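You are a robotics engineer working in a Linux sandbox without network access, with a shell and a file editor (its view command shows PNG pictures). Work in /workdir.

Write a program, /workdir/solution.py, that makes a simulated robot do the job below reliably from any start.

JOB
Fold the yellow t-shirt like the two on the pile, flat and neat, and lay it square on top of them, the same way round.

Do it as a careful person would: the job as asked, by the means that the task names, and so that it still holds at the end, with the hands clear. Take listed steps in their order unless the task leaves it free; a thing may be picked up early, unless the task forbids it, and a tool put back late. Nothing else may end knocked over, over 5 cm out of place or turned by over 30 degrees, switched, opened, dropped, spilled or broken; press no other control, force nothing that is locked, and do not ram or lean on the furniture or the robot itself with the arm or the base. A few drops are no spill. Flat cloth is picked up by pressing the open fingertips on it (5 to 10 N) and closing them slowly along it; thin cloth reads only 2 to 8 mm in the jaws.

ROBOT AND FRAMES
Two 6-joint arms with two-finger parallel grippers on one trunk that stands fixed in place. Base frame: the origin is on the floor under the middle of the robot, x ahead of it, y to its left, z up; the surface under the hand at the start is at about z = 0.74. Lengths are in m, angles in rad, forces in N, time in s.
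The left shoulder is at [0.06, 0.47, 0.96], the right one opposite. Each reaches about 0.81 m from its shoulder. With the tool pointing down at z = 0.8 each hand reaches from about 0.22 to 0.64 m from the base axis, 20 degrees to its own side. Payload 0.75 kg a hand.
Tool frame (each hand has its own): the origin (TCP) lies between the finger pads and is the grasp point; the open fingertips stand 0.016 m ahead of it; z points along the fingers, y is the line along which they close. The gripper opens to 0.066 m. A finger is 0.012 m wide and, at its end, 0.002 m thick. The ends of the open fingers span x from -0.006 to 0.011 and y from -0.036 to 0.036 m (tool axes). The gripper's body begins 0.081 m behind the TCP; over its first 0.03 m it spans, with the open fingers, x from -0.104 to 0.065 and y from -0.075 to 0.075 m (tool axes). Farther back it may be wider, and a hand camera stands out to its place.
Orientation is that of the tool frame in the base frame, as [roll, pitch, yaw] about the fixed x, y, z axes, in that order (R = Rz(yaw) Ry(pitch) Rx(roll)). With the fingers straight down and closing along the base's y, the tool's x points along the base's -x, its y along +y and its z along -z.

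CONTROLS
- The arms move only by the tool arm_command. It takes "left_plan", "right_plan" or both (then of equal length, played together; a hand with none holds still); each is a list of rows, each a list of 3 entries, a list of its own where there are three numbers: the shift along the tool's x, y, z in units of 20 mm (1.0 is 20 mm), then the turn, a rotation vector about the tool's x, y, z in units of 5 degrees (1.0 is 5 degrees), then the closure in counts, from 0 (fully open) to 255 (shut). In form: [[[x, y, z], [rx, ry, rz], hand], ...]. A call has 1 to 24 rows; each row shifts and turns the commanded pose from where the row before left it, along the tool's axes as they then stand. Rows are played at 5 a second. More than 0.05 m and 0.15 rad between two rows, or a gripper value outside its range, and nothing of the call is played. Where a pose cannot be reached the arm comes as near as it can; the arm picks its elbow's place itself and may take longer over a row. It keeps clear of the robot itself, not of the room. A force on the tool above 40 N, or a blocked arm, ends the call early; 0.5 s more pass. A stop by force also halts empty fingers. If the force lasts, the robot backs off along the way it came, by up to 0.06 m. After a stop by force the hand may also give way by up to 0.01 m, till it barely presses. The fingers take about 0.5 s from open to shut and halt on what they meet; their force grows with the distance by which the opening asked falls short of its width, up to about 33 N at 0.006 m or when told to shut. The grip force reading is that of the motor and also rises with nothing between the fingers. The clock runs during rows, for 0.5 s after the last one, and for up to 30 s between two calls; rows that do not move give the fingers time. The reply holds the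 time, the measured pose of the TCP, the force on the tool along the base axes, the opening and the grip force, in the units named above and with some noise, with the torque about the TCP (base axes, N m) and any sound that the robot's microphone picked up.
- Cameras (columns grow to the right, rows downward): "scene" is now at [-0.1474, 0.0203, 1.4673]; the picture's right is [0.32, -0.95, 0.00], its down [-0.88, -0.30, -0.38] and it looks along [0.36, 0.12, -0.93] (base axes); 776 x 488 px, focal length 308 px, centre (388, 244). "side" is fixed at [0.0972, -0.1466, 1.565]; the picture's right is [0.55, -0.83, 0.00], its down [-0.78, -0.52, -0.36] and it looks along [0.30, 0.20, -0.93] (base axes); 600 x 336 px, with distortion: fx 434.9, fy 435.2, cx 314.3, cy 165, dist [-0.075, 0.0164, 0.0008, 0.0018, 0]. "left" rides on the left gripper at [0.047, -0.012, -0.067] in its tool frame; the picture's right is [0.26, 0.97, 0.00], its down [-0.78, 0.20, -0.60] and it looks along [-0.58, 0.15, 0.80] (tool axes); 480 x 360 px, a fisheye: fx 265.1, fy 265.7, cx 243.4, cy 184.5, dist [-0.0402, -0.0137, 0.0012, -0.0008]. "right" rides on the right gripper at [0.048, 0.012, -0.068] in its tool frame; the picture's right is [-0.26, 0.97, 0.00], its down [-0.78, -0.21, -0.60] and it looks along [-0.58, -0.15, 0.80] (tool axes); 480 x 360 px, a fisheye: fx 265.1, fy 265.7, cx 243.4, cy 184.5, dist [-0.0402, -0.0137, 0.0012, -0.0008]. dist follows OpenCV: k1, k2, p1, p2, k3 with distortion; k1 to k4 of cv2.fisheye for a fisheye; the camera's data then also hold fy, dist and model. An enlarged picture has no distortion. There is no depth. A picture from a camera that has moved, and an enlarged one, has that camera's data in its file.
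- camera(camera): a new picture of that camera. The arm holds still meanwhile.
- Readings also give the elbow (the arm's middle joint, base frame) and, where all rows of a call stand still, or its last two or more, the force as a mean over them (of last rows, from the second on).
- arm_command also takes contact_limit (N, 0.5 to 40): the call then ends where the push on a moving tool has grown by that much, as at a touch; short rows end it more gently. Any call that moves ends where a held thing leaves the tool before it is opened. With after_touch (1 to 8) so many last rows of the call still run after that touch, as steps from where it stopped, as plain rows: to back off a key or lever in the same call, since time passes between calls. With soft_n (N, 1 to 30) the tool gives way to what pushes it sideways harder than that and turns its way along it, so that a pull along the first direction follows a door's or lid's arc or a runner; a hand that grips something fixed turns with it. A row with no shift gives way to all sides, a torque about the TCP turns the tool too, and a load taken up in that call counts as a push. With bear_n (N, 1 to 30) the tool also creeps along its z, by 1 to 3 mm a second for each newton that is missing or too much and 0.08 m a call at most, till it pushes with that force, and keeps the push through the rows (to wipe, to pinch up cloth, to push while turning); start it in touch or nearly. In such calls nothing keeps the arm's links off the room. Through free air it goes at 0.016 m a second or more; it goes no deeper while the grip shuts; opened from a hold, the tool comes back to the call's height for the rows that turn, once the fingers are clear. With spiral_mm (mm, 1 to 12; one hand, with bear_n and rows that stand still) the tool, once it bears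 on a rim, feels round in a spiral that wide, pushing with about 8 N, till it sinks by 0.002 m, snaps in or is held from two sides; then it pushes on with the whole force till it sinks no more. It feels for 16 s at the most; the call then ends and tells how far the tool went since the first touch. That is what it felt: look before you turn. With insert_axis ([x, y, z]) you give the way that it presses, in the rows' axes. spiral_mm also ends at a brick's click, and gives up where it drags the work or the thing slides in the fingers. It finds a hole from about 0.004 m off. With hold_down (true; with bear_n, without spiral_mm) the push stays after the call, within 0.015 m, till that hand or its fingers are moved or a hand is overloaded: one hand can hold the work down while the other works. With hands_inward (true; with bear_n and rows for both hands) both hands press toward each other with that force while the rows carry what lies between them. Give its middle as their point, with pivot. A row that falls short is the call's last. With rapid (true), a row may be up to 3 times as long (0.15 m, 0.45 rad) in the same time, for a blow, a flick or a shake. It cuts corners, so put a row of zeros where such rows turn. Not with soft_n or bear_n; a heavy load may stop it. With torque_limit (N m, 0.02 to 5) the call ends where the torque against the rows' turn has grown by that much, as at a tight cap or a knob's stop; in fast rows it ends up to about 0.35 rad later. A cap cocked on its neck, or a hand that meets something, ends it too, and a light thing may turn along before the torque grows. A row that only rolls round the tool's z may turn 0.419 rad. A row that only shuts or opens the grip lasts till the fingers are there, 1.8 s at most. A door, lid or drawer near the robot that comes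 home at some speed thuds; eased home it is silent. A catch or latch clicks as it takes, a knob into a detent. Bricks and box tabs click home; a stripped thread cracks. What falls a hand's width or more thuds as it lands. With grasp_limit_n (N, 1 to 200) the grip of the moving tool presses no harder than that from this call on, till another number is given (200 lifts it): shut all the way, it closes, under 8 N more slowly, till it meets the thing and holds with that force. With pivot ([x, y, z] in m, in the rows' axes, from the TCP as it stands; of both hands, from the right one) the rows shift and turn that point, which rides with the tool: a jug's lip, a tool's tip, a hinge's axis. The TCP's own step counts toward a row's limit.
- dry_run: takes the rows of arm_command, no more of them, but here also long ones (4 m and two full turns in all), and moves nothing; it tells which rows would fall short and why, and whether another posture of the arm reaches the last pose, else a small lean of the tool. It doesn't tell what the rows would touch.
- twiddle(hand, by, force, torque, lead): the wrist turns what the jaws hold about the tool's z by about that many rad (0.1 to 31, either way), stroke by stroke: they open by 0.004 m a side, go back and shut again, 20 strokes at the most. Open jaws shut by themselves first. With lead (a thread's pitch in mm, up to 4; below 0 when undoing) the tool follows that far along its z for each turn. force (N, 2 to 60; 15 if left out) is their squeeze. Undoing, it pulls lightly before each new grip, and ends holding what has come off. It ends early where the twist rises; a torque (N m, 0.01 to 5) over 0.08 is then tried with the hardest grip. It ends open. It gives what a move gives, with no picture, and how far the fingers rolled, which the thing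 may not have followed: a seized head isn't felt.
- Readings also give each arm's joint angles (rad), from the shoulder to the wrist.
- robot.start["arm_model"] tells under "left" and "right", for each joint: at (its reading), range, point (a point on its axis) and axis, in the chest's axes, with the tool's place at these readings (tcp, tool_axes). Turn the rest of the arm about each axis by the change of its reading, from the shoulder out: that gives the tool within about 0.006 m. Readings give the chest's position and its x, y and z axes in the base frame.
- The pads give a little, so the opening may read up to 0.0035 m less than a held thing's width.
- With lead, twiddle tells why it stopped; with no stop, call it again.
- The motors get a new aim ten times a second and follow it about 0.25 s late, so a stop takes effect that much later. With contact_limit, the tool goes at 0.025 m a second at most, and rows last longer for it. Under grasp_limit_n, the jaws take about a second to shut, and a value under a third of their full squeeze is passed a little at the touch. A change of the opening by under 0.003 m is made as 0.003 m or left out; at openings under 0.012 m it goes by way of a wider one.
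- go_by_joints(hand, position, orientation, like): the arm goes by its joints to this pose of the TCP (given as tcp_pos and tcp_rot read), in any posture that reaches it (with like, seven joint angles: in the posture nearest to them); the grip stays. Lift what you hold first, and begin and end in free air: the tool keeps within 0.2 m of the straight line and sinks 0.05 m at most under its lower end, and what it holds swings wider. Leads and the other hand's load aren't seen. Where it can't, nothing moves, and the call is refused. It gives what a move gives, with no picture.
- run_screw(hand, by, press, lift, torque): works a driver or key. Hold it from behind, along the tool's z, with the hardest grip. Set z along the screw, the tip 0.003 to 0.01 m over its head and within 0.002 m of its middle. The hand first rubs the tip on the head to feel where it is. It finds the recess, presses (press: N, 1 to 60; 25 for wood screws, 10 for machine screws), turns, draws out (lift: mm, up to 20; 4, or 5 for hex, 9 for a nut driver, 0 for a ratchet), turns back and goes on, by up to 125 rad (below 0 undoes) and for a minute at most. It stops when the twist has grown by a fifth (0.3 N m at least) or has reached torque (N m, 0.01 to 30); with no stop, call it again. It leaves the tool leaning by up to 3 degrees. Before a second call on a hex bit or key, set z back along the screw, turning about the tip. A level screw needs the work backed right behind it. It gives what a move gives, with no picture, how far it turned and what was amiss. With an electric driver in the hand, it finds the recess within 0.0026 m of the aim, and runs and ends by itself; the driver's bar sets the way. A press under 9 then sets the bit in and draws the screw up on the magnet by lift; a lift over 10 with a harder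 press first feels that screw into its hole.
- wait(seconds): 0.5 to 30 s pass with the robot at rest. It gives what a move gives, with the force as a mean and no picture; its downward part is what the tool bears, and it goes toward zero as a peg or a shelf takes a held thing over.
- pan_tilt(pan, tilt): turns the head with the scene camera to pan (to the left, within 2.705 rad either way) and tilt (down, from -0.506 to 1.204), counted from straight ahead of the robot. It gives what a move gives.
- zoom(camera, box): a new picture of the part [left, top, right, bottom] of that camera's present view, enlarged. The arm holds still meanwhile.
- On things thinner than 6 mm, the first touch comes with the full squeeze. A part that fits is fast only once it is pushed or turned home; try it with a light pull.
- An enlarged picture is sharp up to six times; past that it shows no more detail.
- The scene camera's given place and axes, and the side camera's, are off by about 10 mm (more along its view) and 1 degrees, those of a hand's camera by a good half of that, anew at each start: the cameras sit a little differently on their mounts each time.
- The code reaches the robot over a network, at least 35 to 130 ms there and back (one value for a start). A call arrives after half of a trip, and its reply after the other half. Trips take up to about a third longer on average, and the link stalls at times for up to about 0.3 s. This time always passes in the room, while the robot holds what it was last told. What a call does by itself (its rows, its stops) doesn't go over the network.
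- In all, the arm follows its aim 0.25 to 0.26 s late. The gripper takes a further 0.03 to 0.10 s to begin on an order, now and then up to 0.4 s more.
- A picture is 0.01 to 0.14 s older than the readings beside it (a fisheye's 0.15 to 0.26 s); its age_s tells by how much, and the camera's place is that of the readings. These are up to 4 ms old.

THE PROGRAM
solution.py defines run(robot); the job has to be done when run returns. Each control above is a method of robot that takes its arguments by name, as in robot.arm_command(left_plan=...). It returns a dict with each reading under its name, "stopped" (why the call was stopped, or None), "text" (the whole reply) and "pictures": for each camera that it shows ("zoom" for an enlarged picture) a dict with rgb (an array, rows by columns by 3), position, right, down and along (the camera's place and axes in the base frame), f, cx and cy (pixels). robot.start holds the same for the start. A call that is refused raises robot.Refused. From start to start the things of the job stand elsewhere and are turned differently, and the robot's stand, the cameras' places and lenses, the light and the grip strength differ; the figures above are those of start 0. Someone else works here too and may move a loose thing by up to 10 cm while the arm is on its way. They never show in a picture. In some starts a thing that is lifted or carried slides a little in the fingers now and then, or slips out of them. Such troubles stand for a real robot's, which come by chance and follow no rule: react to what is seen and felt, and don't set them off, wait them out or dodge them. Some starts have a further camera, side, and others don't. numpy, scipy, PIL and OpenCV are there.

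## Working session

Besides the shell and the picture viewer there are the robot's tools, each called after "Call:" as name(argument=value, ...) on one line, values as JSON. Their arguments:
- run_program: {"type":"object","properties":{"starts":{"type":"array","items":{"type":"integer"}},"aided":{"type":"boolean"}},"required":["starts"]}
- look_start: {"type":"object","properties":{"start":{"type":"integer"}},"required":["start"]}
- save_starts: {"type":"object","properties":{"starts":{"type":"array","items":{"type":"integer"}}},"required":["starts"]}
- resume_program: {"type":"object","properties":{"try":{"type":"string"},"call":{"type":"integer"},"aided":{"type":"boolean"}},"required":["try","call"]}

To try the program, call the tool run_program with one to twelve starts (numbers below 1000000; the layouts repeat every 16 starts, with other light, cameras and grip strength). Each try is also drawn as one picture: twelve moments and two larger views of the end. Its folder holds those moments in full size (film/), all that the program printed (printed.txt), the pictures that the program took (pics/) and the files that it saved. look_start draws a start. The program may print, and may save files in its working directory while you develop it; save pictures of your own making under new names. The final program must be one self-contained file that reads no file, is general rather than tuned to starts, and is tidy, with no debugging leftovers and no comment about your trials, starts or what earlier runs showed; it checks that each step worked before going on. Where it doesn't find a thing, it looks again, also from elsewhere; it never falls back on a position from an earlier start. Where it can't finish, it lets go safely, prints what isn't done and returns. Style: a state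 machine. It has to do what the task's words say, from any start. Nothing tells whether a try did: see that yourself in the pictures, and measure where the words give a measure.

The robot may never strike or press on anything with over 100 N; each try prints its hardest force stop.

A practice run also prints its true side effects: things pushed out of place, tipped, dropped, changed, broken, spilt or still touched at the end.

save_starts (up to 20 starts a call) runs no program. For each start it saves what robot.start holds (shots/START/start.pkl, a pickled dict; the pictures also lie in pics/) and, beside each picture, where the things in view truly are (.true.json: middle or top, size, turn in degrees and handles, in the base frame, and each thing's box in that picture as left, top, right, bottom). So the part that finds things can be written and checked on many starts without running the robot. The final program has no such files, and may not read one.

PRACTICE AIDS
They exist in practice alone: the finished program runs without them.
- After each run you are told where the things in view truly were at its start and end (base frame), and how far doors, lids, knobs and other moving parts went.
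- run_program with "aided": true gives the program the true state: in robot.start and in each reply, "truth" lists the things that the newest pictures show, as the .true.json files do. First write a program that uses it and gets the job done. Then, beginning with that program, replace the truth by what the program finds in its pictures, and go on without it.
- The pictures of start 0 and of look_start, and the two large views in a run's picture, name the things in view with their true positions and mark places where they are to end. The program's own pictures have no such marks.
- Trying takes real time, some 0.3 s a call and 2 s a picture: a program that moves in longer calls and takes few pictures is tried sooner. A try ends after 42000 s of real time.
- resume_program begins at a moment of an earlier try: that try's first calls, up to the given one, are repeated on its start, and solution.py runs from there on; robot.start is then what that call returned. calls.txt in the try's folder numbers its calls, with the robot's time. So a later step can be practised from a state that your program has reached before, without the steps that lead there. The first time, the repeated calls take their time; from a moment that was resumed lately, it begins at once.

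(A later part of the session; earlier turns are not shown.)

```bash
cd /workdir; cat dev/src/e_plan.py dev/src/z_debug.py
```

```text
# ---------------------------------------------------------------- planning

# The hands' way as (v, height) when they lay the shirt open: its body goes down away from the robot,
# then they draw back, which turns the collar out from under it.
LAY_OPEN = [(-0.3, 0.31), (-0.23, 0.25), (0.05, 0.125), (0.03, 0.085), (-0.035, 0.02)]
# Their way as (u, height) when they hold a crease: out to the other crease, and back over what is laid.
TUCK = [(0.06, 0.33), (0.055, 0.295), (-0.094, 0.157), (-0.064, 0.117), (0.01, 0.05), (0.038, 0.032), (0.055, 0.02)]
TUCK_TURN = 4                                   # the first waypoint after the other crease has formed
TUCK_EXTRA = np.array([0.011, 0.001])           # how much more cloth lies between the creases at the collar and the hem
# Their way as (u, height) when they hold a strip's edge and lay its other side open.
UNFOLD = [(-0.2, 0.34), (-0.22, 0.3), (0.04, 0.045)]
# Their way as (v, height) over the pile's middle when they hold the strip by its fold.
STACK = [(-0.115, 0.228), (-0.115, 0.193), (-0.113, 0.168), (-0.088, 0.145), (0.042, 0.05), (0.067, 0.028)]
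STACK_TOUCH = 2                                 # the first waypoint at which the shirt touches the pile
RIDGE = 0.072                                   # the v of the ridge that these grips leave
CREASE_SPAN, CREASE_MIDDLE = 0.325, 0.208       # distance and middle (v) of the two grips on a crease
CREASE_SLACK, FOLD_SLACK = 0.5, 0.3

# The fingers come down width apart along across, with their middle lead beyond the point meet on
# which they shut. The hand may turn by slack from that; roll lowers the finger on the across side.
# Where they then hold less than least, they try again one step farther into the cloth.
Grip = namedtuple("Grip", "meet across width lead slack roll step least pitch", defaults=(ANY_CLOTH, 0.3))
Posture = namedtuple("Posture", "cost place rot")


def edge_grip(edge, out, depth):
    """One finger stays on the cloth while the other sweeps the edge up against it."""
    width = depth + 0.018
    return Grip(edge - out * depth, out, width, width / 2, 0.9, 0.1, -0.005 * out)


def end_grip(end, out, depth):
    """The fingers come down on both sides of something that sticks out, leaning away from the folds behind it."""
    return Grip(end - out * depth, left_of(out), 0.03 + depth, 0.006, 0.9, 0.0, -0.007 * out, pitch=0.55)


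def crease_grip(middle, across, inward, slack):
    """Both fingers come down on the cloth and gather a ridge along the shirt."""
    return Grip(middle, across, 0.042, 0.006, slack, 0.0, 0.002 * inward, TWO_LAYERS)


def loose_grip(middle, along, inward):
    """Both fingers come down on the cloth and gather it, whichever way suits the hand."""
    return Grip(middle, along, 0.042, 0.0, 1.3, 0.0, 0.003 * inward)


def fold_grip(middle, along, inward):
    """Both fingers come down on the strip and gather a ridge across it, with the side that is tucked under."""
    return Grip(middle, along, 0.058, 0.006, FOLD_SLACK, 0.0, 0.004 * inward, FOUR_LAYERS)


def postures_for(hand, grip, pile):
    """The postures in which a hand can make a grip, best first."""
    turn, flip, pitch = (a.ravel() for a in np.meshgrid(
        np.linspace(-grip.slack, grip.slack, 9), [-1, 1], np.arange(0.1, STEEPEST_PITCH + 0.01, 0.1)))
    across = angle_of(grip.across) + turn
    yaw = across + flip * np.pi / 2
    rot = Rotation.from_euler("ZYX", np.column_stack([yaw, np.pi - pitch, -flip * grip.roll]))
    place = grip.meet + grip.lead * heading(across).T
    tip = np.column_stack([place, np.full(len(place), TABLE_Z + grip.width / 2 * np.sin(grip.roll))])
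    margin = np.minimum(reach_margin(hand, tip, rot), reach_margin(hand, at(grip.meet, 0.0), rot))
    fingers = [[0, side * grip.width / 2, z] for side in SIDES for z in (0, -0.02)]
    hull = tip[:, None] + np.vstack([HAND_HULL, fingers]) @ rot.as_matrix().transpose(0, 2, 1)
    in_pile = np.minimum(depth_in(pile.corners(0.018), hull), TABLE_Z + PILE_HEIGHT + 0.012 - hull[..., 2])
    away = np.abs(wrap(yaw - azimuth(hand, grip.meet)))
    cost = (turn / grip.slack) ** 2 + 2 * (pitch - grip.pitch) ** 2 + 0.3 * away + 40 * np.maximum(0.02 - margin, 0)
    cost += 150 * np.maximum(in_pile.max(1), 0)
    clear = (in_pile.max(1) < 0.004) & (depth_in_deck(hull) < 0)
    clear &= hull[:, :len(HAND_HULL), 2].min(1) > TABLE_Z + 0.008
    usable = np.flatnonzero((margin > 0.002) & clear & (away < 1.6))
    return [Posture(cost[i], place[i], rot[int(i)]) for i in usable[np.argsort(cost[usable])]]


def cost_of(postures):
    return sum(posture.cost for posture in postures)


def choose_postures(grips, pile):
    """The best postures for a grip by each hand that keep the arms apart; none where there are none."""
    options = [postures_for(hand, grip, pile) for hand, grip in grips.items()]
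    for room, choice in itertools.product((0.064, 0.055), sorted(itertools.product(*options), key=cost_of)):
        poses = {hand: (at(posture.place, 0.0), posture.rot) for hand, posture in zip(grips, choice)}
        if len(poses) == 1 or hands_gap(*poses.values()) > 0.012 and forearms_gap(poses) > room:
            return dict(zip(grips, choice))
    return {}


def sides_for(along):
    """For each hand, the side of a frame with this direction that lies toward it."""
    return dict(zip(HANDS, SIDES if along[0] > 0 else SIDES[::-1]))


class Spots:
    """Ways in which a frame could lie on the table, to be rated together."""

    def __init__(self, table, pile, origins, turns):
        self.table, self.pile, self.origin = table, pile, np.atleast_2d(origins)
        self.v = heading(np.atleast_1d(turns)).T
        self.sides = sides_for(self.v.mean(0))
        self.pile_shift = np.zeros(2)
        self.cost = 0.06 * np.abs(wrap(np.atleast_1d(turns), np.pi))

    @classmethod
    def everywhere(cls, table, pile, direction):
        turns = direction + np.radians(np.arange(-50, 51, 5))
        x, y, turn = (a.ravel() for a in np.meshgrid(np.arange(0.2, 0.75, 0.01), np.arange(-0.3, 0.4, 0.01), turns))
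        return cls(table, pile, np.column_stack([x, y]), turn)

    def world(self, u, v):
        return self.origin + u * self.v[:, ::-1] * [-1, 1] + v * self.v

    def want(self, margin, enough, weight=1.0):
        """A margin costs a little under enough, and much under zero."""
        self.cost += weight * (np.maximum(enough - margin, 0) + 10 * np.maximum(-margin, 0))

    def on_table(self, u, v, inside=0.0, weight=1.0):
        self.want(depth_in(self.table, self.world(u, v)) - inside, 0.02, weight)

    def off_pile(self, points):
        corners = self.pile.corners(0.015)
        corners = cv2.convexHull(np.float32(np.vstack([corners, corners + self.pile_shift])))[:, 0]
        self.want(-np.max([depth_in(corners, self.world(u, v)) for u, v in points], 0), 0.02, 2.0)

    def before_deck(self, u, v, room):
        self.want(self.world(u, v)[:, 0] - DECK_X - room, 0.02)

    def in_reach(self, hands, points, weight=1.0):
        """One of the hands is to reach all the points, each given as (u, v, height)."""
        margins = [[best_margin(hand, self.world(u, v), height) for u, v, height in points] for hand in hands]
        self.want(np.min(margins, 1).max(0) - 0.005, 0.04, weight)

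    def pinch_margin(self, hand, u, v, turns, slack):
        """The reach to spare for a pinch in which the fingers point within slack of one of these turns from v."""
        way = self.world(u, v) - SHOULDER[hand][:2]
        margins = []
        for turn, pitch in itertools.product(turns, (0.5, STEEPEST_PITCH)):
            yaw = angle_of(self.v.T) + turn
            yaw += np.clip(wrap(angle_of(way.T) - yaw), -slack, slack)
            wrist = way + WRIST[2] * np.sin(pitch) * heading(yaw).T
            height = TABLE_Z - WRIST[2] * np.cos(pitch) - SHOULDER[hand][2]
            margins.append(wrist_range(height) - np.linalg.norm(wrist, axis=1))
        return np.max(margins, 0) - 0.005

    def best(self):
        index = self.cost.argmin()
        return Frame(self.origin[index], self.v[index])


def laying_margin(frame):
    """The reach that the hands have to spare when they lay the shirt on a pile with this frame."""
    return min(best_margin(hand, frame.world([side * 0.06, v]), PILE_HEIGHT + height) - 0.004
               for hand, side in sides_for(frame.v).items() for v, height in STACK)


def fetching_shift(table, pile):
    """The shortest slide along the pile's cross axis that brings it well within the reach of both hands."""
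    if laying_margin(pile.frame) > 0.004:
        return np.zeros(2)
    for enough, way in itertools.product((0.03, 0.01, 0.0, -0.01, -0.02), sorted(np.arange(-0.3, 0.3, 0.005), key=abs)):
        shift = way * pile.frame.u
        on_table = depth_in(table, pile.corners() + shift).min() > -0.02
        if on_table and laying_margin(Frame(pile.frame.origin + shift, pile.frame.v)) > enough:
            return shift
    raise GiveUp("the pile cannot be slid to where both hands reach it, so the shirt is not on it")


def strip_spot(table, pile, side, collar_hand, hem_hand):
    """Where the shirt is to lie with its sides tucked under, its collar away from the robot."""
    spots = Spots.everywhere(table, pile, np.pi)
    spots.pile_shift = fetching_shift(table, pile)
    for edge in SIDES:
        spots.on_table(edge * (CREASE + 0.02), 0.0, 0.005)
        spots.on_table(edge * CREASE, LENGTH, -0.01)
        spots.off_pile([(edge * (CREASE + 0.04), v) for v in np.linspace(0.0, LENGTH, 8)])
        spots.before_deck(edge * CREASE, LENGTH, 0.065)
    for hand, end in ((collar_hand, -1), (hem_hand, 1)):
        v = CREASE_MIDDLE + end * (CREASE_SPAN / 2 + 0.015)
        spots.in_reach([hand], [(side * u, v, height) for u, height in TUCK])
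    for hand, edge in spots.sides.items():
        spots.want(spots.pinch_margin(hand, edge * 0.06, HALF_LENGTH, [-edge * np.pi / 2], FOLD_SLACK), 0.03)
        spots.off_pile([(edge * (CREASE + 0.06), HALF_LENGTH)])
    return spots.best(), spots.cost.min()


def unfolding_spot(table, pile, side, collar_hand, hem_hand):
    """Where a strip is to lie when it is laid down from one edge, so that its other side lies open."""
    spots = Spots.everywhere(table, pile, np.pi)
    for u, v in ((CREASE, 0.0), (CREASE, LENGTH - 0.02), (-HALF_WIDTH, 0.04), (-HALF_WIDTH, LENGTH - 0.02)):
        spots.on_table(side * u, v)
    spots.off_pile([(-side * SLEEVE_END[0], SLEEVE_END[1])]
                   + [(side * u, v) for u in (CREASE + 0.03, -HALF_WIDTH) for v in np.linspace(0.0, LENGTH, 8)])
    spots.before_deck(-side * CREASE, LENGTH, 0.115)
    for hand, end in ((collar_hand, -1), (hem_hand, 1)):
        v = CREASE_MIDDLE + end * CREASE_SPAN / 2
        spots.in_reach([hand], [(side * u, v, height) for u, height in UNFOLD], 0.5)
        spots.want(spots.pinch_margin(hand, -side * CREASE, v, [np.pi], CREASE_SLACK) - 0.01, 0.05, 0.7)
    return spots.best(), spots.cost.min()


def hem_spot(table, pile):
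    """Where the shirt is to lie, its collar away from the robot, when it is laid down from its hem."""
    spots = Spots.everywhere(table, pile, np.pi)
    for hand, side in spots.sides.items():
        spots.on_table(side * SHOULDER_END[0], SHOULDER_END[1], 0.01)
        spots.on_table(side * HALF_WIDTH, LENGTH, 0.015)
        spots.off_pile([(side * SLEEVE_END[0], SLEEVE_END[1])]
                       + [(side * u, v) for u in (0.05, HALF_WIDTH) for v in np.linspace(0.05, LENGTH, 7)])
        spots.before_deck(side * CREASE, 0.0, 0.06)
        spots.before_deck(side * HALF_WIDTH, LENGTH, 0.07)
        spots.in_reach([hand], [(side * HEM_GRIP, 0.0, 0.39), (side * HEM_GRIP, LENGTH - 0.025, 0.015)])
    return spots.best()


def opening_spot(table, pile, span):
    """Where two hands, span apart, are to end when they lay the shirt away from the robot.

    From there they are to reach one of its creases, the hand on the pile's side at the hem.
    """
    spots = Spots.everywhere(table, pile, 0.0)
    pile_side = np.sign(pile.frame.origin[1])
    spots.cost += np.abs(spots.origin - [0.53, -0.1 * pile_side]) @ [0.3, 0.1]
    for hand, side in spots.sides.items():
        spots.on_table(side * span / 2, 0.0, -0.015)
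        spots.on_table(side * HALF_WIDTH, -0.24, 0.0, 0.3)
        spots.off_pile([(side * (span / 2 + 0.04), 0.0)]
                       + [(side * u, v) for u in (0.05, HALF_WIDTH) for v in np.linspace(-0.26, 0.03, 6)])
        spots.before_deck(side * HALF_WIDTH, -0.29, 0.02)
        spots.in_reach([hand], [(side * span / 2, 0.0, 0.02), (side * span / 2, -0.31, 0.3)])
    margins = [[spots.pinch_margin(hand, crease * CREASE, -0.17 if side == pile_side else 0.07, [0.0], CREASE_SLACK)
                for hand, side in spots.sides.items()] for crease in SIDES]
    spots.want(np.min(margins, 1).max(0) - 0.01, 0.05, 0.7)
    return spots.best()
import time as _time, os as _os, pickle as _pickle
np.set_printoptions(precision=3, suppress=True, linewidth=200)
_t0 = _time.time(); _logf = open('log.txt', 'a'); _shots = []
def log(*a): print(*a, file=_logf, flush=True)
def log_move(arms, rows):
    r = arms.reading
    log(f"  . t={r['time_s']} real={_time.time()-_t0:.0f} n={len(rows)}", *[f"{h[0]}:{arms.measured(h).tip} lag{np.round(arms.lag(h)*1000).astype(int)} F{np.round(r[h+'_ft_force']).astype(int)} o={r[h+'_opening']*1000:.1f}" for h in rows[0]])
def log_truth(reply, tag=''):
    t = [x for x in reply.get('truth') or [] if 'own_corners' in x]
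    if 'PILES' in globals(): log('   piles', [(x['name'][:8], x['centre'], x.get('yaw')) for x in reply.get('truth') or [] if 'own_corners' not in x])
    if t: log('   truth', tag, t[0]['own_corners'], t[0]['neck'], 'open', t[0]['lies_open'], 'top', t[0]['top_z'], 'corners', [c[:2] for c in t[0]['corners']])
    b = [x for x in reply.get('truth') or [] if 'blue' in x['name']]
    if t and b and np.linalg.norm(np.subtract(t[0]['centre'], b[0]['centre'])) < 0.09:
        f = Frame(b[0]['centre'][:2], -heading(np.radians(b[0]['yaw'] + 90)))
        log('   TRUE on pile: corners', (1000 * f.local(t[0]['corners'])).round().tolist(), 'centre', (1000 * f.local(t[0]['centre'])).round(), 'neck', (1000 * f.local(t[0]['neck'])).round(), 'own', (1000 * f.local(t[0]['own_corners'])).round().tolist(), 'top', t[0]['top_z'], 'pile', b[0]['centre'], b[0]['yaw'])
def keep(rgb, tag='', S=390):
    im = np.ascontiguousarray(rgb[:, :, ::-1]); cv2.imwrite(f'v{len(_shots):02d}_{tag.split(" ")[0]}.jpg', im); k = min(S/im.shape[1], S/im.shape[0])
    im = cv2.resize(im, None, fx=k, fy=k, interpolation=cv2.INTER_AREA)[:S, :S]
    o = np.zeros((S, S, 3), np.uint8); o[:im.shape[0], :im.shape[1]] = im
    cv2.putText(o, f"{len(_shots)} {tag}", (3, 14), 0, .48, (255, 0, 0), 2); _shots.append(o)
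    t = _shots + [o*0]*(-len(_shots) % 4)
    cv2.imwrite('mont0.jpg', np.vstack([np.hstack(t[i:i+4]) for i in range(0, len(t), 4)]))
def dump(name, obj): _pickle.dump(obj, open(name + '.pkl', 'wb'))
def start_no():
    import re; return int(re.search(r'start(\d+)', _os.getcwd()).group(1))
class Counted:
    def __init__(s, r, n=0): s.r = r; s.start = r.start; s.n = n; s.last = r.start; s.Refused = getattr(r, 'Refused', Exception)
    def __getattr__(s, k):
        def f(**kw):
            out = getattr(s.r, k)(**kw); s.n += 1; s.last = out; return out
        return f
def show(m, tag=None):
    P = m.shirt.plan; im = P.rgb.copy()
    if m.pile: cv2.polylines(im, [np.round(P.pixel(m.pile.corners())).astype(np.int32)], True, (255, 0, 0), 1)
    keep(im, tag or m.state_name); log_truth(m.robot.last, 'look')
def checkpoint(m, state):
    m.state_name = state.__name__; n = getattr(m.robot, 'n', 0)
    log(f"STATE {state.__name__} call={n} t={m.arms.reading['time_s']} real={_time.time()-_t0:.0f}")
    def plain(x):
        if isinstance(x, Waypoint): return ('Waypoint', tuple(x))
        if isinstance(x, (Frame, Box, Shirt, Plan, View, Arms)): return (type(x).__name__, {k: plain(v) for k, v in vars(x).items() if k not in ('robot', 'xy')})
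        if isinstance(x, dict): return {k: plain(v) for k, v in x.items()}
        return x
    dump(f'ck{n:03d}', {k: plain(v.__name__ if k == 'lookout' else v) for k, v in vars(m).items() if k not in ('robot', 'head_poses', 'first')})
def restore(m, path):
    def rich(x):
        if isinstance(x, tuple) and len(x) == 2 and isinstance(x[0], str):
            if x[0] == 'Waypoint': return Waypoint(*x[1])
            o = object.__new__(globals()[x[0]]); vars(o).update(rich(x[1]))
            if x[0] == 'Plan':
                st = (o.count - np.arange(2*o.count))*o.cell; o.xy = np.stack(np.meshgrid(o.centre[0]+st, o.centre[1]+st, indexing='ij'), -1)
            return o
        if isinstance(x, dict): return {k: rich(v) for k, v in x.items()}
        return x
    vars(m).update(rich(_pickle.load(open(path, 'rb')))); m.arms.robot = m.robot
    if isinstance(getattr(m, 'lookout', 0), str): m.lookout = getattr(m, m.lookout)
    return getattr(m, m.state_name, None)

class Still:
    """answers moves with the present reading, to rebuild the commanded pose after a resume"""
    def __init__(s, r): s.r = r
    def arm_command(s, **k): return s.r
def resumed(robot, run, n, ck=None):
    c = Counted(robot, n); m = Folder(c) if 'left_tcp_pos' in robot.start else None
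    if m is None: c.start = c.wait(seconds=.5); m = Folder(c)
    reading = c.start; state = restore(m, f'/workdir/runs/{run}/ck{(n if ck is None else ck):03d}.pkl'); m.arms.reading = reading
    return m, state
def go(m, state, stop=(), limit=60):
    global checkpoint
    plain, t0 = checkpoint, m.arms.reading['time_s']
    def checkpoint(m, state):
        plain(m, state)
        if state.__name__ in stop or m.arms.reading['time_s'] > t0 + limit: raise KeyboardInterrupt
    m.first = state
    try: m.run()
    except KeyboardInterrupt: pass
    except Exception:
        import traceback; log(traceback.format_exc())

def log_packet(m):
    f = m.pile.frame; S = m.shirt
    log("   packet edges L", (1000 * S.side_edge(f, -1, -0.07, 0.07)[::2]).round(), "R", (1000 * S.side_edge(f, 1, -0.07, 0.07)[::2]).round(), "ends", [[round(1000 * S.end_edge(f, e, u)) for u in (-.06, 0, .06)] for e in (-1, 1)], "print", (1000 * f.local(S.print_centre)).round())
def variant():
    k = int(open('/workdir/tmp/cnt').read()); open('/workdir/tmp/cnt', 'w').write(str(k + 1)); log('VARIANT', k); return k

def hand_views(m, grips):
    if 'HAND_VIEWS' not in globals(): return
    out = {h: (m.robot.camera(camera=h)['pictures'][h], tuple(m.arms.measured(h)), m.arms.offset[h]) for h in grips}
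    dump(f'hv{m.robot.n:03d}', dict(views=out, outline=m.shirt.outline, state=m.state_name))
```

```bash
cd /workdir; sed -n 1,340p dev/src/f_machine.py
```

```text
# ---------------------------------------------------------------- the job

PARKED = {"left": Waypoint(at([0.24, 0.5], 0.27), tool_rotation(-0.7, 0.3)),
          "right": Waypoint(at([0.24, -0.5], 0.27), tool_rotation(0.7, 0.3))}
HEAD_POSES = ((0.0, 0.85), (0.0, 1.0), (-0.25, 0.9), (0.25, 0.9))
PRESS_FORCE, PRESS_DEPTHS = 12.0, (0.006, 0.011)  # how hard a pinching hand presses, and how far under the table it aims
RETRY_ROLLS = (0.0, 0.06, -0.06, 0.11)          # a pinch misses where the hand leans, so that one finger stays in the air
SLEEVE_SPAN = 0.39
PILE_ROOM = 0.025                               # that the fingers need beside the pile
STRIP_WIDTHS = (0.144, 0.182)                   # between which a good strip's width lies
# How far the hands pitch inward for a strip's width: that keeps its tucked sides from swinging out.
TOE_IN = ((0.147, 0.17), (0.15, 0.6))
SIZE_TOLERANCE, STICKING_TOLERANCE = 0.025, 0.015
LEAST_FLARE = 0.012                             # that is worth stroking in
MOST_FAILURES, MOST_OPENINGS, MOST_TUCKS, MOST_PUSHES, MOST_STROKES = 8, 8, 3, 3, 2


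def letting_go(tip, way, sweep=0.025, opening=0.022):
    """Waypoints that open the fingers a little, stroke the pinched edge flat along way, and rise."""
    return [Waypoint(tip + np.r_[way * sweep * share, rise], None, opening)
            for share, rise in ((0.15, 0.0), (0.45, 0.0), (0.8, 0.0), (1.0, 0.01), (1.0, 0.04), (1.0, 0.08))]


class Folder:
    """The state machine: each state is a method that returns the next one."""

    def __init__(self, robot):
        self.robot = robot
        self.arms = Arms(robot)
        self.head_poses = itertools.cycle(HEAD_POSES)
        self.overview = self.correction = self.table = None
        self.pile = self.shift = self.home = None   # the pile, how it is to be slid, and where it stood before
        self.shirt = self.frame = self.collar = self.open_sides = self.width = None
        self.spot = self.span = self.side = self.rots = None    # how the hands lay what they hold
        self.lookout = self.assess              # the state that looks again after a failure
        self.failures = self.openings = self.tucks = self.pushes = self.strokes = 0
        self.is_pleated = self.is_stacked = False
        self.undone = "the shirt is not folded"

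    # ------------------------------------------------------------ looking

    def zoom(self, corners):
        """An enlarged picture that holds these points."""
        view = View(self.overview, self.correction)
        pixels = view.pixel(corners)
        limit = np.array(view.rgb.shape[1::-1]) - 1
        box = np.r_[np.clip(pixels.min(0), 0, limit - 20), np.clip(pixels.max(0), 20, limit)]
        picture = self.robot.zoom(camera="scene", box=[int(edge) for edge in box])["pictures"]["zoom"]
        return View(picture, self.correction)

    def zoom_on(self, centre, half, height=0.0):
        return self.zoom([at(centre + half * np.array([i, j]), height) for i in (-1, 1) for j in (-1, 1)])

    def zoom_on_table(self):
        return self.zoom([at([x, y], 0.0) for x, y in ((0.35, 0.66), (0.35, -0.66), (0.12, 0.0), (1.0, 0.0))])

    def park(self, hands=HANDS, opening=0.032):
        tips = {hand: self.arms.aim[hand].tip for hand in hands}
        for hand in filter(self.arms.is_twisted, hands):
            self.lift(max(tips[hand][2] - TABLE_Z, 0.17), [hand])
            self.arms.go_by_joints(hand, PARKED[hand])
            tips[hand] = PARKED[hand].tip
        self.arms.move({hand: [Waypoint(at(tip, max(tip[2] - TABLE_Z, 0.1))), PARKED[hand]._replace(opening=opening)]
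                        for hand, tip in tips.items()})

    def pile_in(self, wide):
        rough = find_pile(wide, [0.5, 0.0], 0.65, 0.003)
        return rough and find_pile(self.zoom_on(rough.frame.origin, 0.16, 0.03), rough.frame.origin, 0.17, 0.00125)

    def see_pile(self, wide):
        pile = self.pile_in(wide)
        if not pile:
            raise NotFound("the pile is not in view")
        self.pile, self.shift = pile, fetching_shift(self.table, pile)

    def look(self, height=0.004):
        """Takes the hands out of the way and finds the shirt anew."""
        self.park()
        wide = self.zoom_on_table()
        outline = Shirt(Plan(wide, [0.5, 0.0], 0.65, 0.004, height)).outline
        centre, half = (outline.min(0) + outline.max(0)) / 2, np.ptp(outline, axis=0).max() / 2 + 0.05
        self.shirt = Shirt(Plan(self.zoom_on(centre, half - 0.02, height), centre, half, 0.00125, height))
        show(self)  #D
        return wide

    def see_packet(self):
        """The folded shirt as it lies on the pile."""
        self.look(PILE_HEIGHT + PACKET_HEIGHT / 2)
        return Box(true_outline(self.shirt.plan, self.shirt.outline, PACKET_HEIGHT), self.pile.frame.v)

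    def sight_fingertips(self, wide, clearance, x, half):
        """Shows both shut hands to the camera against bare table, near x and half to each side."""
        middles = np.array([[x + dx, y] for dx in np.arange(0, 0.11, 0.02) for y in (0.03, 0.07, -0.02, -0.07, -0.12)])
        tips = np.array([[at(middle + [0, side * half], 0.12) for side in SIDES] for middle in middles])
        bare = np.minimum(clearance(wide.place(wide.pixel(tips), 0.0)).min(1), 0.06)
        reach = np.min([best_margin(hand, tips[:, i, :2], 0.0) for i, hand in enumerate(HANDS)], 0)
        tips = tips[(bare + np.minimum(reach - 0.02, 0) * 10).argmax()]
        self.arms.move({hand: [Waypoint(tip, tool_rotation(-side * 1.25, 0.6), 0.0)]
                        for hand, side, tip in zip(HANDS, SIDES, tips)})
        view = self.zoom_on(tips.mean(0)[:2], half + 0.1, 0.12)
        pixels = {hand: find_fingertip(view, self.arms.measured(hand)) for hand in HANDS}
        return [(hand, self.arms.measured(hand).tip, view.picture, pixel)
                for hand, pixel in pixels.items() if pixel is not None]

    # ------------------------------------------------------------ handling

    def for_both(self, grips):
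        """Two grips, each given to the hand that is better placed for it."""
        choices = [dict(zip(HANDS, order)) for order in (grips, grips[::-1])]
        choices = [c for c in choices if (c["left"].meet - c["right"].meet)[1] > -0.03]
        rated = [(choose_postures(choice, self.pile), choice) for choice in choices]
        rated = [(cost_of(postures.values()), choice) for postures, choice in rated if postures]
        if not rated:
            raise OutOfReach("the shirt lies out of reach")
        return min(rated, key=lambda item: item[0])[1]

    def pinch(self, grips):
        """Pinches up the cloth, after a last look that it still lies there."""
        chosen = choose_postures(grips, self.pile)
        if not chosen:
            raise OutOfReach("the shirt lies out of reach")
        log("   pinch", *[f"{h} meet {grips[h].meet} place {p.place} cost {p.cost:.2f} fingers {p.rot.apply(UP)} y {p.rot.apply([0, 1, 0])}" for h, p in chosen.items()])  #D
        self.arms.move({hand: [Waypoint(at(place, 0.09), rot, grips[hand].width), Waypoint(at(place, 0.045), rot)]
                        for hand, (_, place, rot) in chosen.items()})
        centre, half = self.shirt.plan.centre, self.shirt.plan.count * self.shirt.plan.cell
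        if self.shirt.has_moved(Plan(self.zoom_on(centre, half), centre, half, 0.002, 0.004)):
            raise StepFailed("the shirt was moved")
        drift = {hand: 0.7 * self.arms.lag(hand)[:2] for hand in grips}
        strokes = {}
        for retry, roll in enumerate(RETRY_ROLLS):
            shifts = {hand: retry * grip.step - drift[hand] for hand, grip in grips.items()
                      if not self.arms.holds(hand, grip.least)}
            if not shifts:
                break
            if retry:
                log("   RETRY", list(shifts))  #D
                turns = {hand: Rotation.from_rotvec(np.r_[left_of(grips[hand].across), 0.0] * roll) for hand in shifts}
                self.press({hand: strokes[hand][::-1] for hand in shifts}, 0.016)
                self.arms.move({hand: [Waypoint(None, turns[hand] * chosen[hand].rot, grips[hand].width)] for hand in shifts})
            self.touch_down({hand: at(chosen[hand].place + shift, grips[hand].width / 2 * np.sin(grips[hand].roll))
                             for hand, shift in shifts.items()})
            log("   roll", *[f"{h} {np.degrees(self.arms.measured(h).rot.apply([0, 1, 0])[2] * np.sign(self.arms.measured(h).rot.apply([0, 1, 0])[:2] @ grips[h].across)):.1f} T{self.arms.reading[h + '_ft_torque']}" for h in shifts])  #D
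            strokes = {hand: self.shutting(hand, grips[hand].meet + shift, grips[hand].roll) for hand, shift in shifts.items()}
            self.press(strokes, 0.03)
        self.check_hold(grips)

    def touch_down(self, tips):
        """Lowers open fingers to the table in small steps, each hand until it bears on it."""
        for rises in ((0.02, 0.012, 0.007), (0.002,), (-0.002,)):
            with contextlib.suppress(StepFailed):
                self.arms.move({hand: [Waypoint(tip + rise * UP) for rise in rises] for hand, tip in tips.items()})
            tips = {hand: tip for hand, tip in tips.items() if self.arms.lag(hand)[2] < 0.009 and self.arms.bearing(hand) < 9}

    def shutting(self, hand, meet, roll):
        """Waypoints that press the touching fingertips down, the less far the stiffer the arm, and shut them toward meet."""
        start, _, opening = self.arms.aim[hand]
        depth = np.clip(PRESS_FORCE * max(self.arms.lag(hand)[2], 0.003) / max(self.arms.bearing(hand), 1), *PRESS_DEPTHS)
        level, sinking = self.arms.height(hand) - depth, opening / 2 * np.sin(roll) - 0.003
        log(f"   depth {hand} {depth:.4f}")  #D
        return [Waypoint(at(start[:2] + (meet - start[:2]) * share, level - sinking * share), None, opening * (1 - share))
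                for share in (0.0, 0.0, 0.0, 0.2, 0.4, 0.6, 0.8, 1.0)]

    def press(self, strokes, height):
        """Plays strokes along the table and rises; where the force gets too high, the rest is played more lightly."""
        for relief in (0.0, 0.003, 0.006):
            with contextlib.suppress(StepFailed):
                return self.arms.move({hand: [point._replace(tip=point.tip + relief * UP) for point in stroke]
                                       + [Waypoint(at(stroke[-1].tip, height))] for hand, stroke in strokes.items()})
            done = min(np.argmin([abs(point.opening - self.arms.measured(hand).opening) for point in stroke])
                       for hand, stroke in strokes.items())
            strokes = {hand: stroke[done:] for hand, stroke in strokes.items()}
        raise StepFailed("the fingers could not be pressed on the cloth")

    def check_hold(self, hands=HANDS):
        for hand in hands:
            if not self.arms.holds(hand):
                raise StepFailed(f"the {hand} hand holds no cloth")

    def lift(self, height, hands=HANDS):
        self.arms.move({hand: [Waypoint(at(self.arms.aim[hand].tip, height))] for hand in hands})

    def let_go(self, ways, **how):
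        self.arms.move({hand: letting_go(self.arms.aim[hand].tip, way, **how) for hand, way in ways.items()})

    def carry(self, path, hands=HANDS):
        """The hands, their span apart across the spot's axis, go through (v, height) along it."""
        spot, routes = self.spot, {}
        for (hand, side), own in zip(sides_for(spot.v).items(), SIDES):
            rot = tool_rotation(angle_of(-side * spot.u) + own * 0.17, 0.35)
            routes[hand] = [Waypoint(at(spot.world([side * self.span / 2, v]), height), rot) for v, height in path]
        self.arms.move({hand: routes[hand] for hand in hands})

    def along_crease(self, path, speed=0.24):
        """The hands at the crease's ends go through (u, height), each given for both or for each of them."""
        routes = {}
        for i, (hand, end) in enumerate(zip(self.rots, (-1, 1))):
            v = CREASE_MIDDLE + end * self.span / 2
            own = [[np.broadcast_to(value, 2)[i] for value in point] for point in path]
            routes[hand] = [Waypoint(at(self.spot.world([self.side * u, v]), height), self.rots[hand]) for u, height in own]
        self.arms.move(routes, speed)
        self.check_hold()

    def let_go_crease(self):
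        self.let_go({hand: unit(end * self.spot.v + 1.5 * self.side * self.spot.u) for hand, end in zip(self.rots, (-1, 1))})

    def hold_fold(self, frame, path, speed=0.24, slope=0.0):
        """The hands at the fold go through (v, height) in a frame; slope is how much too high the left one runs."""
        turn = Rotation.from_rotvec(UP * wrap(angle_of(frame.v) - angle_of(self.frame.v)))
        routes = {}
        for (hand, side), own in zip(sides_for(frame.v).items(), SIDES):
            tips = [at(frame.world([side * self.span / 2, v]), height - own * slope / 2) for v, height in path]
            routes[hand] = [Waypoint(tip, swung(hand, tip, turn * self.rots[hand])) for tip in tips]
        self.arms.move(routes, speed)

    def push_pile(self, goal):
        """Slides the pile sideways to a goal frame with the open fingertips of the nearer hand, low on its side."""
        frame = self.pile.frame
        side = np.sign(frame.local(goal.origin)[0])
        hand = nearer_hand(frame.origin)

        def beside(frame, gap, height):
            return at(frame.world([-side * (self.pile.size[0] / 2 + 0.004 + gap), 0.0]), height)

        ahead = azimuth(hand, beside(frame, 0.0, 0.0))
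        halfway = tool_rotation(ahead + wrap(angle_of(side * frame.u) - ahead) / 2, 0.5)
        first, last = (tool_rotation(angle_of(side * each.u), 0.5) for each in (frame, goal))
        self.pushes += 1
        self.arms.move({hand: [Waypoint(beside(frame, 0.05, 0.2), halfway, 0.06), Waypoint(beside(frame, 0.05, 0.11), first),
                               Waypoint(beside(frame, 0.05, 0.02))]})
        self.arms.move({hand: [Waypoint(beside(frame, 0.04, 0.007))] + [Waypoint(beside(goal, 0.0, 0.007), last)] * 2}, 0.08)
        self.arms.move({hand: [Waypoint(beside(goal, 0.04, 0.025)), Waypoint(beside(goal, 0.05, 0.11)),
                               Waypoint(beside(goal, 0.05, 0.2), halfway)]})
        self.pile.frame = goal

    # ------------------------------------------------------------ states: opening the shirt

    def survey(self):
        """Finds the table, then sets the camera right by where it sees the fingertips."""
        pan, tilt = next(self.head_poses)
        self.robot.pan_tilt(pan=pan, tilt=tilt)
        self.park(opening=0.0)
        self.overview = self.robot.camera(camera="scene")["pictures"]["scene"]
        self.correction = np.zeros(6)
        wide = self.zoom_on_table()
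        plan = Plan(wide, [0.5, 0.0], 0.65, 0.004, 0.0)
        pile = find_pile(wide, [0.5, 0.0], 0.65, 0.003)
        if not pile:
            raise NotFound("the pile is not in view")
        table = find_table(plan, pile.frame.origin)
        room = plan.cell * ndimage.distance_transform_edt(plan.fill(table) & (yellow_mask(plan) + blue_mask(plan) == 0))
        sightings = []
        for x, half in ((0.52, 0.11), (0.36, 0.13), (0.45, 0.09), (0.3, 0.1)):
            sightings += self.sight_fingertips(wide, lambda xy: plan.read(room, xy), x, half)
            solution = solve_camera(sightings)
            if solution:
                self.correction, offsets = solution
                self.arms.shift_readings(offsets)
                corners = wide.pixel([at(corner, 0.0) for corner in table])
                self.table = View(wide.picture, self.correction).place(corners, 0.0)
                return self.lookout
        raise NotFound("the fingertips were not seen clearly")

    def assess(self):
        """Sees whether the shirt lies open and face up, with its hem and collar free."""
        self.see_pile(self.look())
        hem = self.shirt.match(HEM_PATTERN)
        log(f"   hem {hem.score:.2f} area {self.shirt.area:.3f} print", self.shirt.shows_print, "frame", hem.frame.origin, hem.frame.v)  #D
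        self.frame = hem.frame if hem.score > 0.7 and self.shirt.area > 0.048 else None
        if self.frame:
            collar = self.shirt.collar(hem.frame)
            log(f"   collar {collar.score:.4f} at", hem.frame.local(collar.frame.origin), collar.frame.v)  #D
            self.collar, self.open_sides = collar.frame, SIDES
            if collar.score > 0.005 and self.shirt.shows_print and self.shirt.area > 0.06 and not self.is_pleated:
                return self.hang_by_crease
        return self.choose_opening

    def choose_opening(self):
        """Chooses where to take a shirt that does not lie open."""
        self.openings, self.is_pleated = self.openings + 1, False
        if self.openings > MOST_OPENINGS:
            raise GiveUp("the shirt could not be spread flat, so it is not folded")
        has_sleeves = bool(self.shirt.sleeve_ends(self.frame))
        if self.frame and not (has_sleeves and self.shirt.shows_print):
            return self.hang_by_hem
        return self.hang_by_sleeves if has_sleeves else self.open_heap

    def open_heap(self):
        """Takes the shirt by its two far ends; of the nearer one, which is seen better, it takes less."""
        ends = self.shirt.far_ends()
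        if depth_in(self.pile.corners(PILE_ROOM), [end for end, _ in ends]).max() > 0:
            return self.draw_off_pile
        self.pinch(self.for_both([end_grip(end, out, depth) for (end, out), depth in zip(ends, (0.01, 0.015))]))
        return self.spread

    def draw_off_pile(self):
        """Drags a heap by its free end until the fingers have room between its other end and the pile."""
        end, out = max(self.shirt.far_ends(), key=lambda item: np.linalg.norm(item[0] - self.pile.frame.origin))
        hand, way = nearer_hand(end), unit(end - self.pile.frame.origin)
        self.pinch({hand: end_grip(end, out, 0.01)})
        self.arms.move({hand: [Waypoint(at(end + 0.08 * way, 0.02))]}, 0.12)
        self.let_go({hand: way})
        return self.assess

    def hang_by_sleeves(self):
        """Takes the shirt by the ends of its sleeves."""
        ends = self.shirt.sleeve_ends(self.frame)
        self.pinch(self.for_both([edge_grip(end, self.shirt.way_out(end), 0.022) for end in ends]))
        return self.spread

    def spread(self):
        """Draws the hands apart in the air; where the shirt is taut too soon, slack lets it fall open."""
        self.spot = opening_spot(self.table, self.pile, SLEEVE_SPAN)
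        log("   spot", self.spot.origin, self.spot.v)  #D
        self.span = np.clip(self.arms.span(), 0.24, SLEEVE_SPAN)
        self.lift(0.13)
        for _ in range(3):
            self.carry([(-0.25, 0.3), (-0.25, 0.34)])
            while self.span < SLEEVE_SPAN and self.arms.span() > self.span - 0.02:
                self.span = min(self.span + (0.03 if self.arms.span() > self.span - 0.01 else 0.015), SLEEVE_SPAN)
                self.carry([(-0.25, 0.34)])
            keep(self.zoom_on(self.spot.world([0, -0.25]), 0.25, 0.25).rgb, "hang"); log("   span", self.arms.span(), self.span)  #D
            self.check_hold()
            if self.arms.span() > SLEEVE_SPAN - 0.025:
                return self.lay_open
            self.span = 0.24
            self.carry([(-0.25, 0.4), (-0.2, 0.33), (-0.25, 0.4)])
        return self.recover

    def lay_open(self):
        """Lays the hanging shirt on its back, its collar away from the robot."""
        self.carry(LAY_OPEN)
        self.let_go({"left": self.spot.u, "right": -self.spot.u})
        return self.assess

    def hang_by_hem(self):
        """Hangs the shirt from the corners of its hem, so that its top unfolds, and lays it down again."""
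        frame = self.frame
        self.pinch(self.for_both([edge_grip(frame.world([side * HEM_GRIP, LENGTH]), frame.v, 0.022) for side in SIDES]))
        self.spot, self.span = hem_spot(self.table, self.pile), self.arms.span() + 0.004
        log("   spot", self.spot.origin, self.spot.v, self.span)  #D
```

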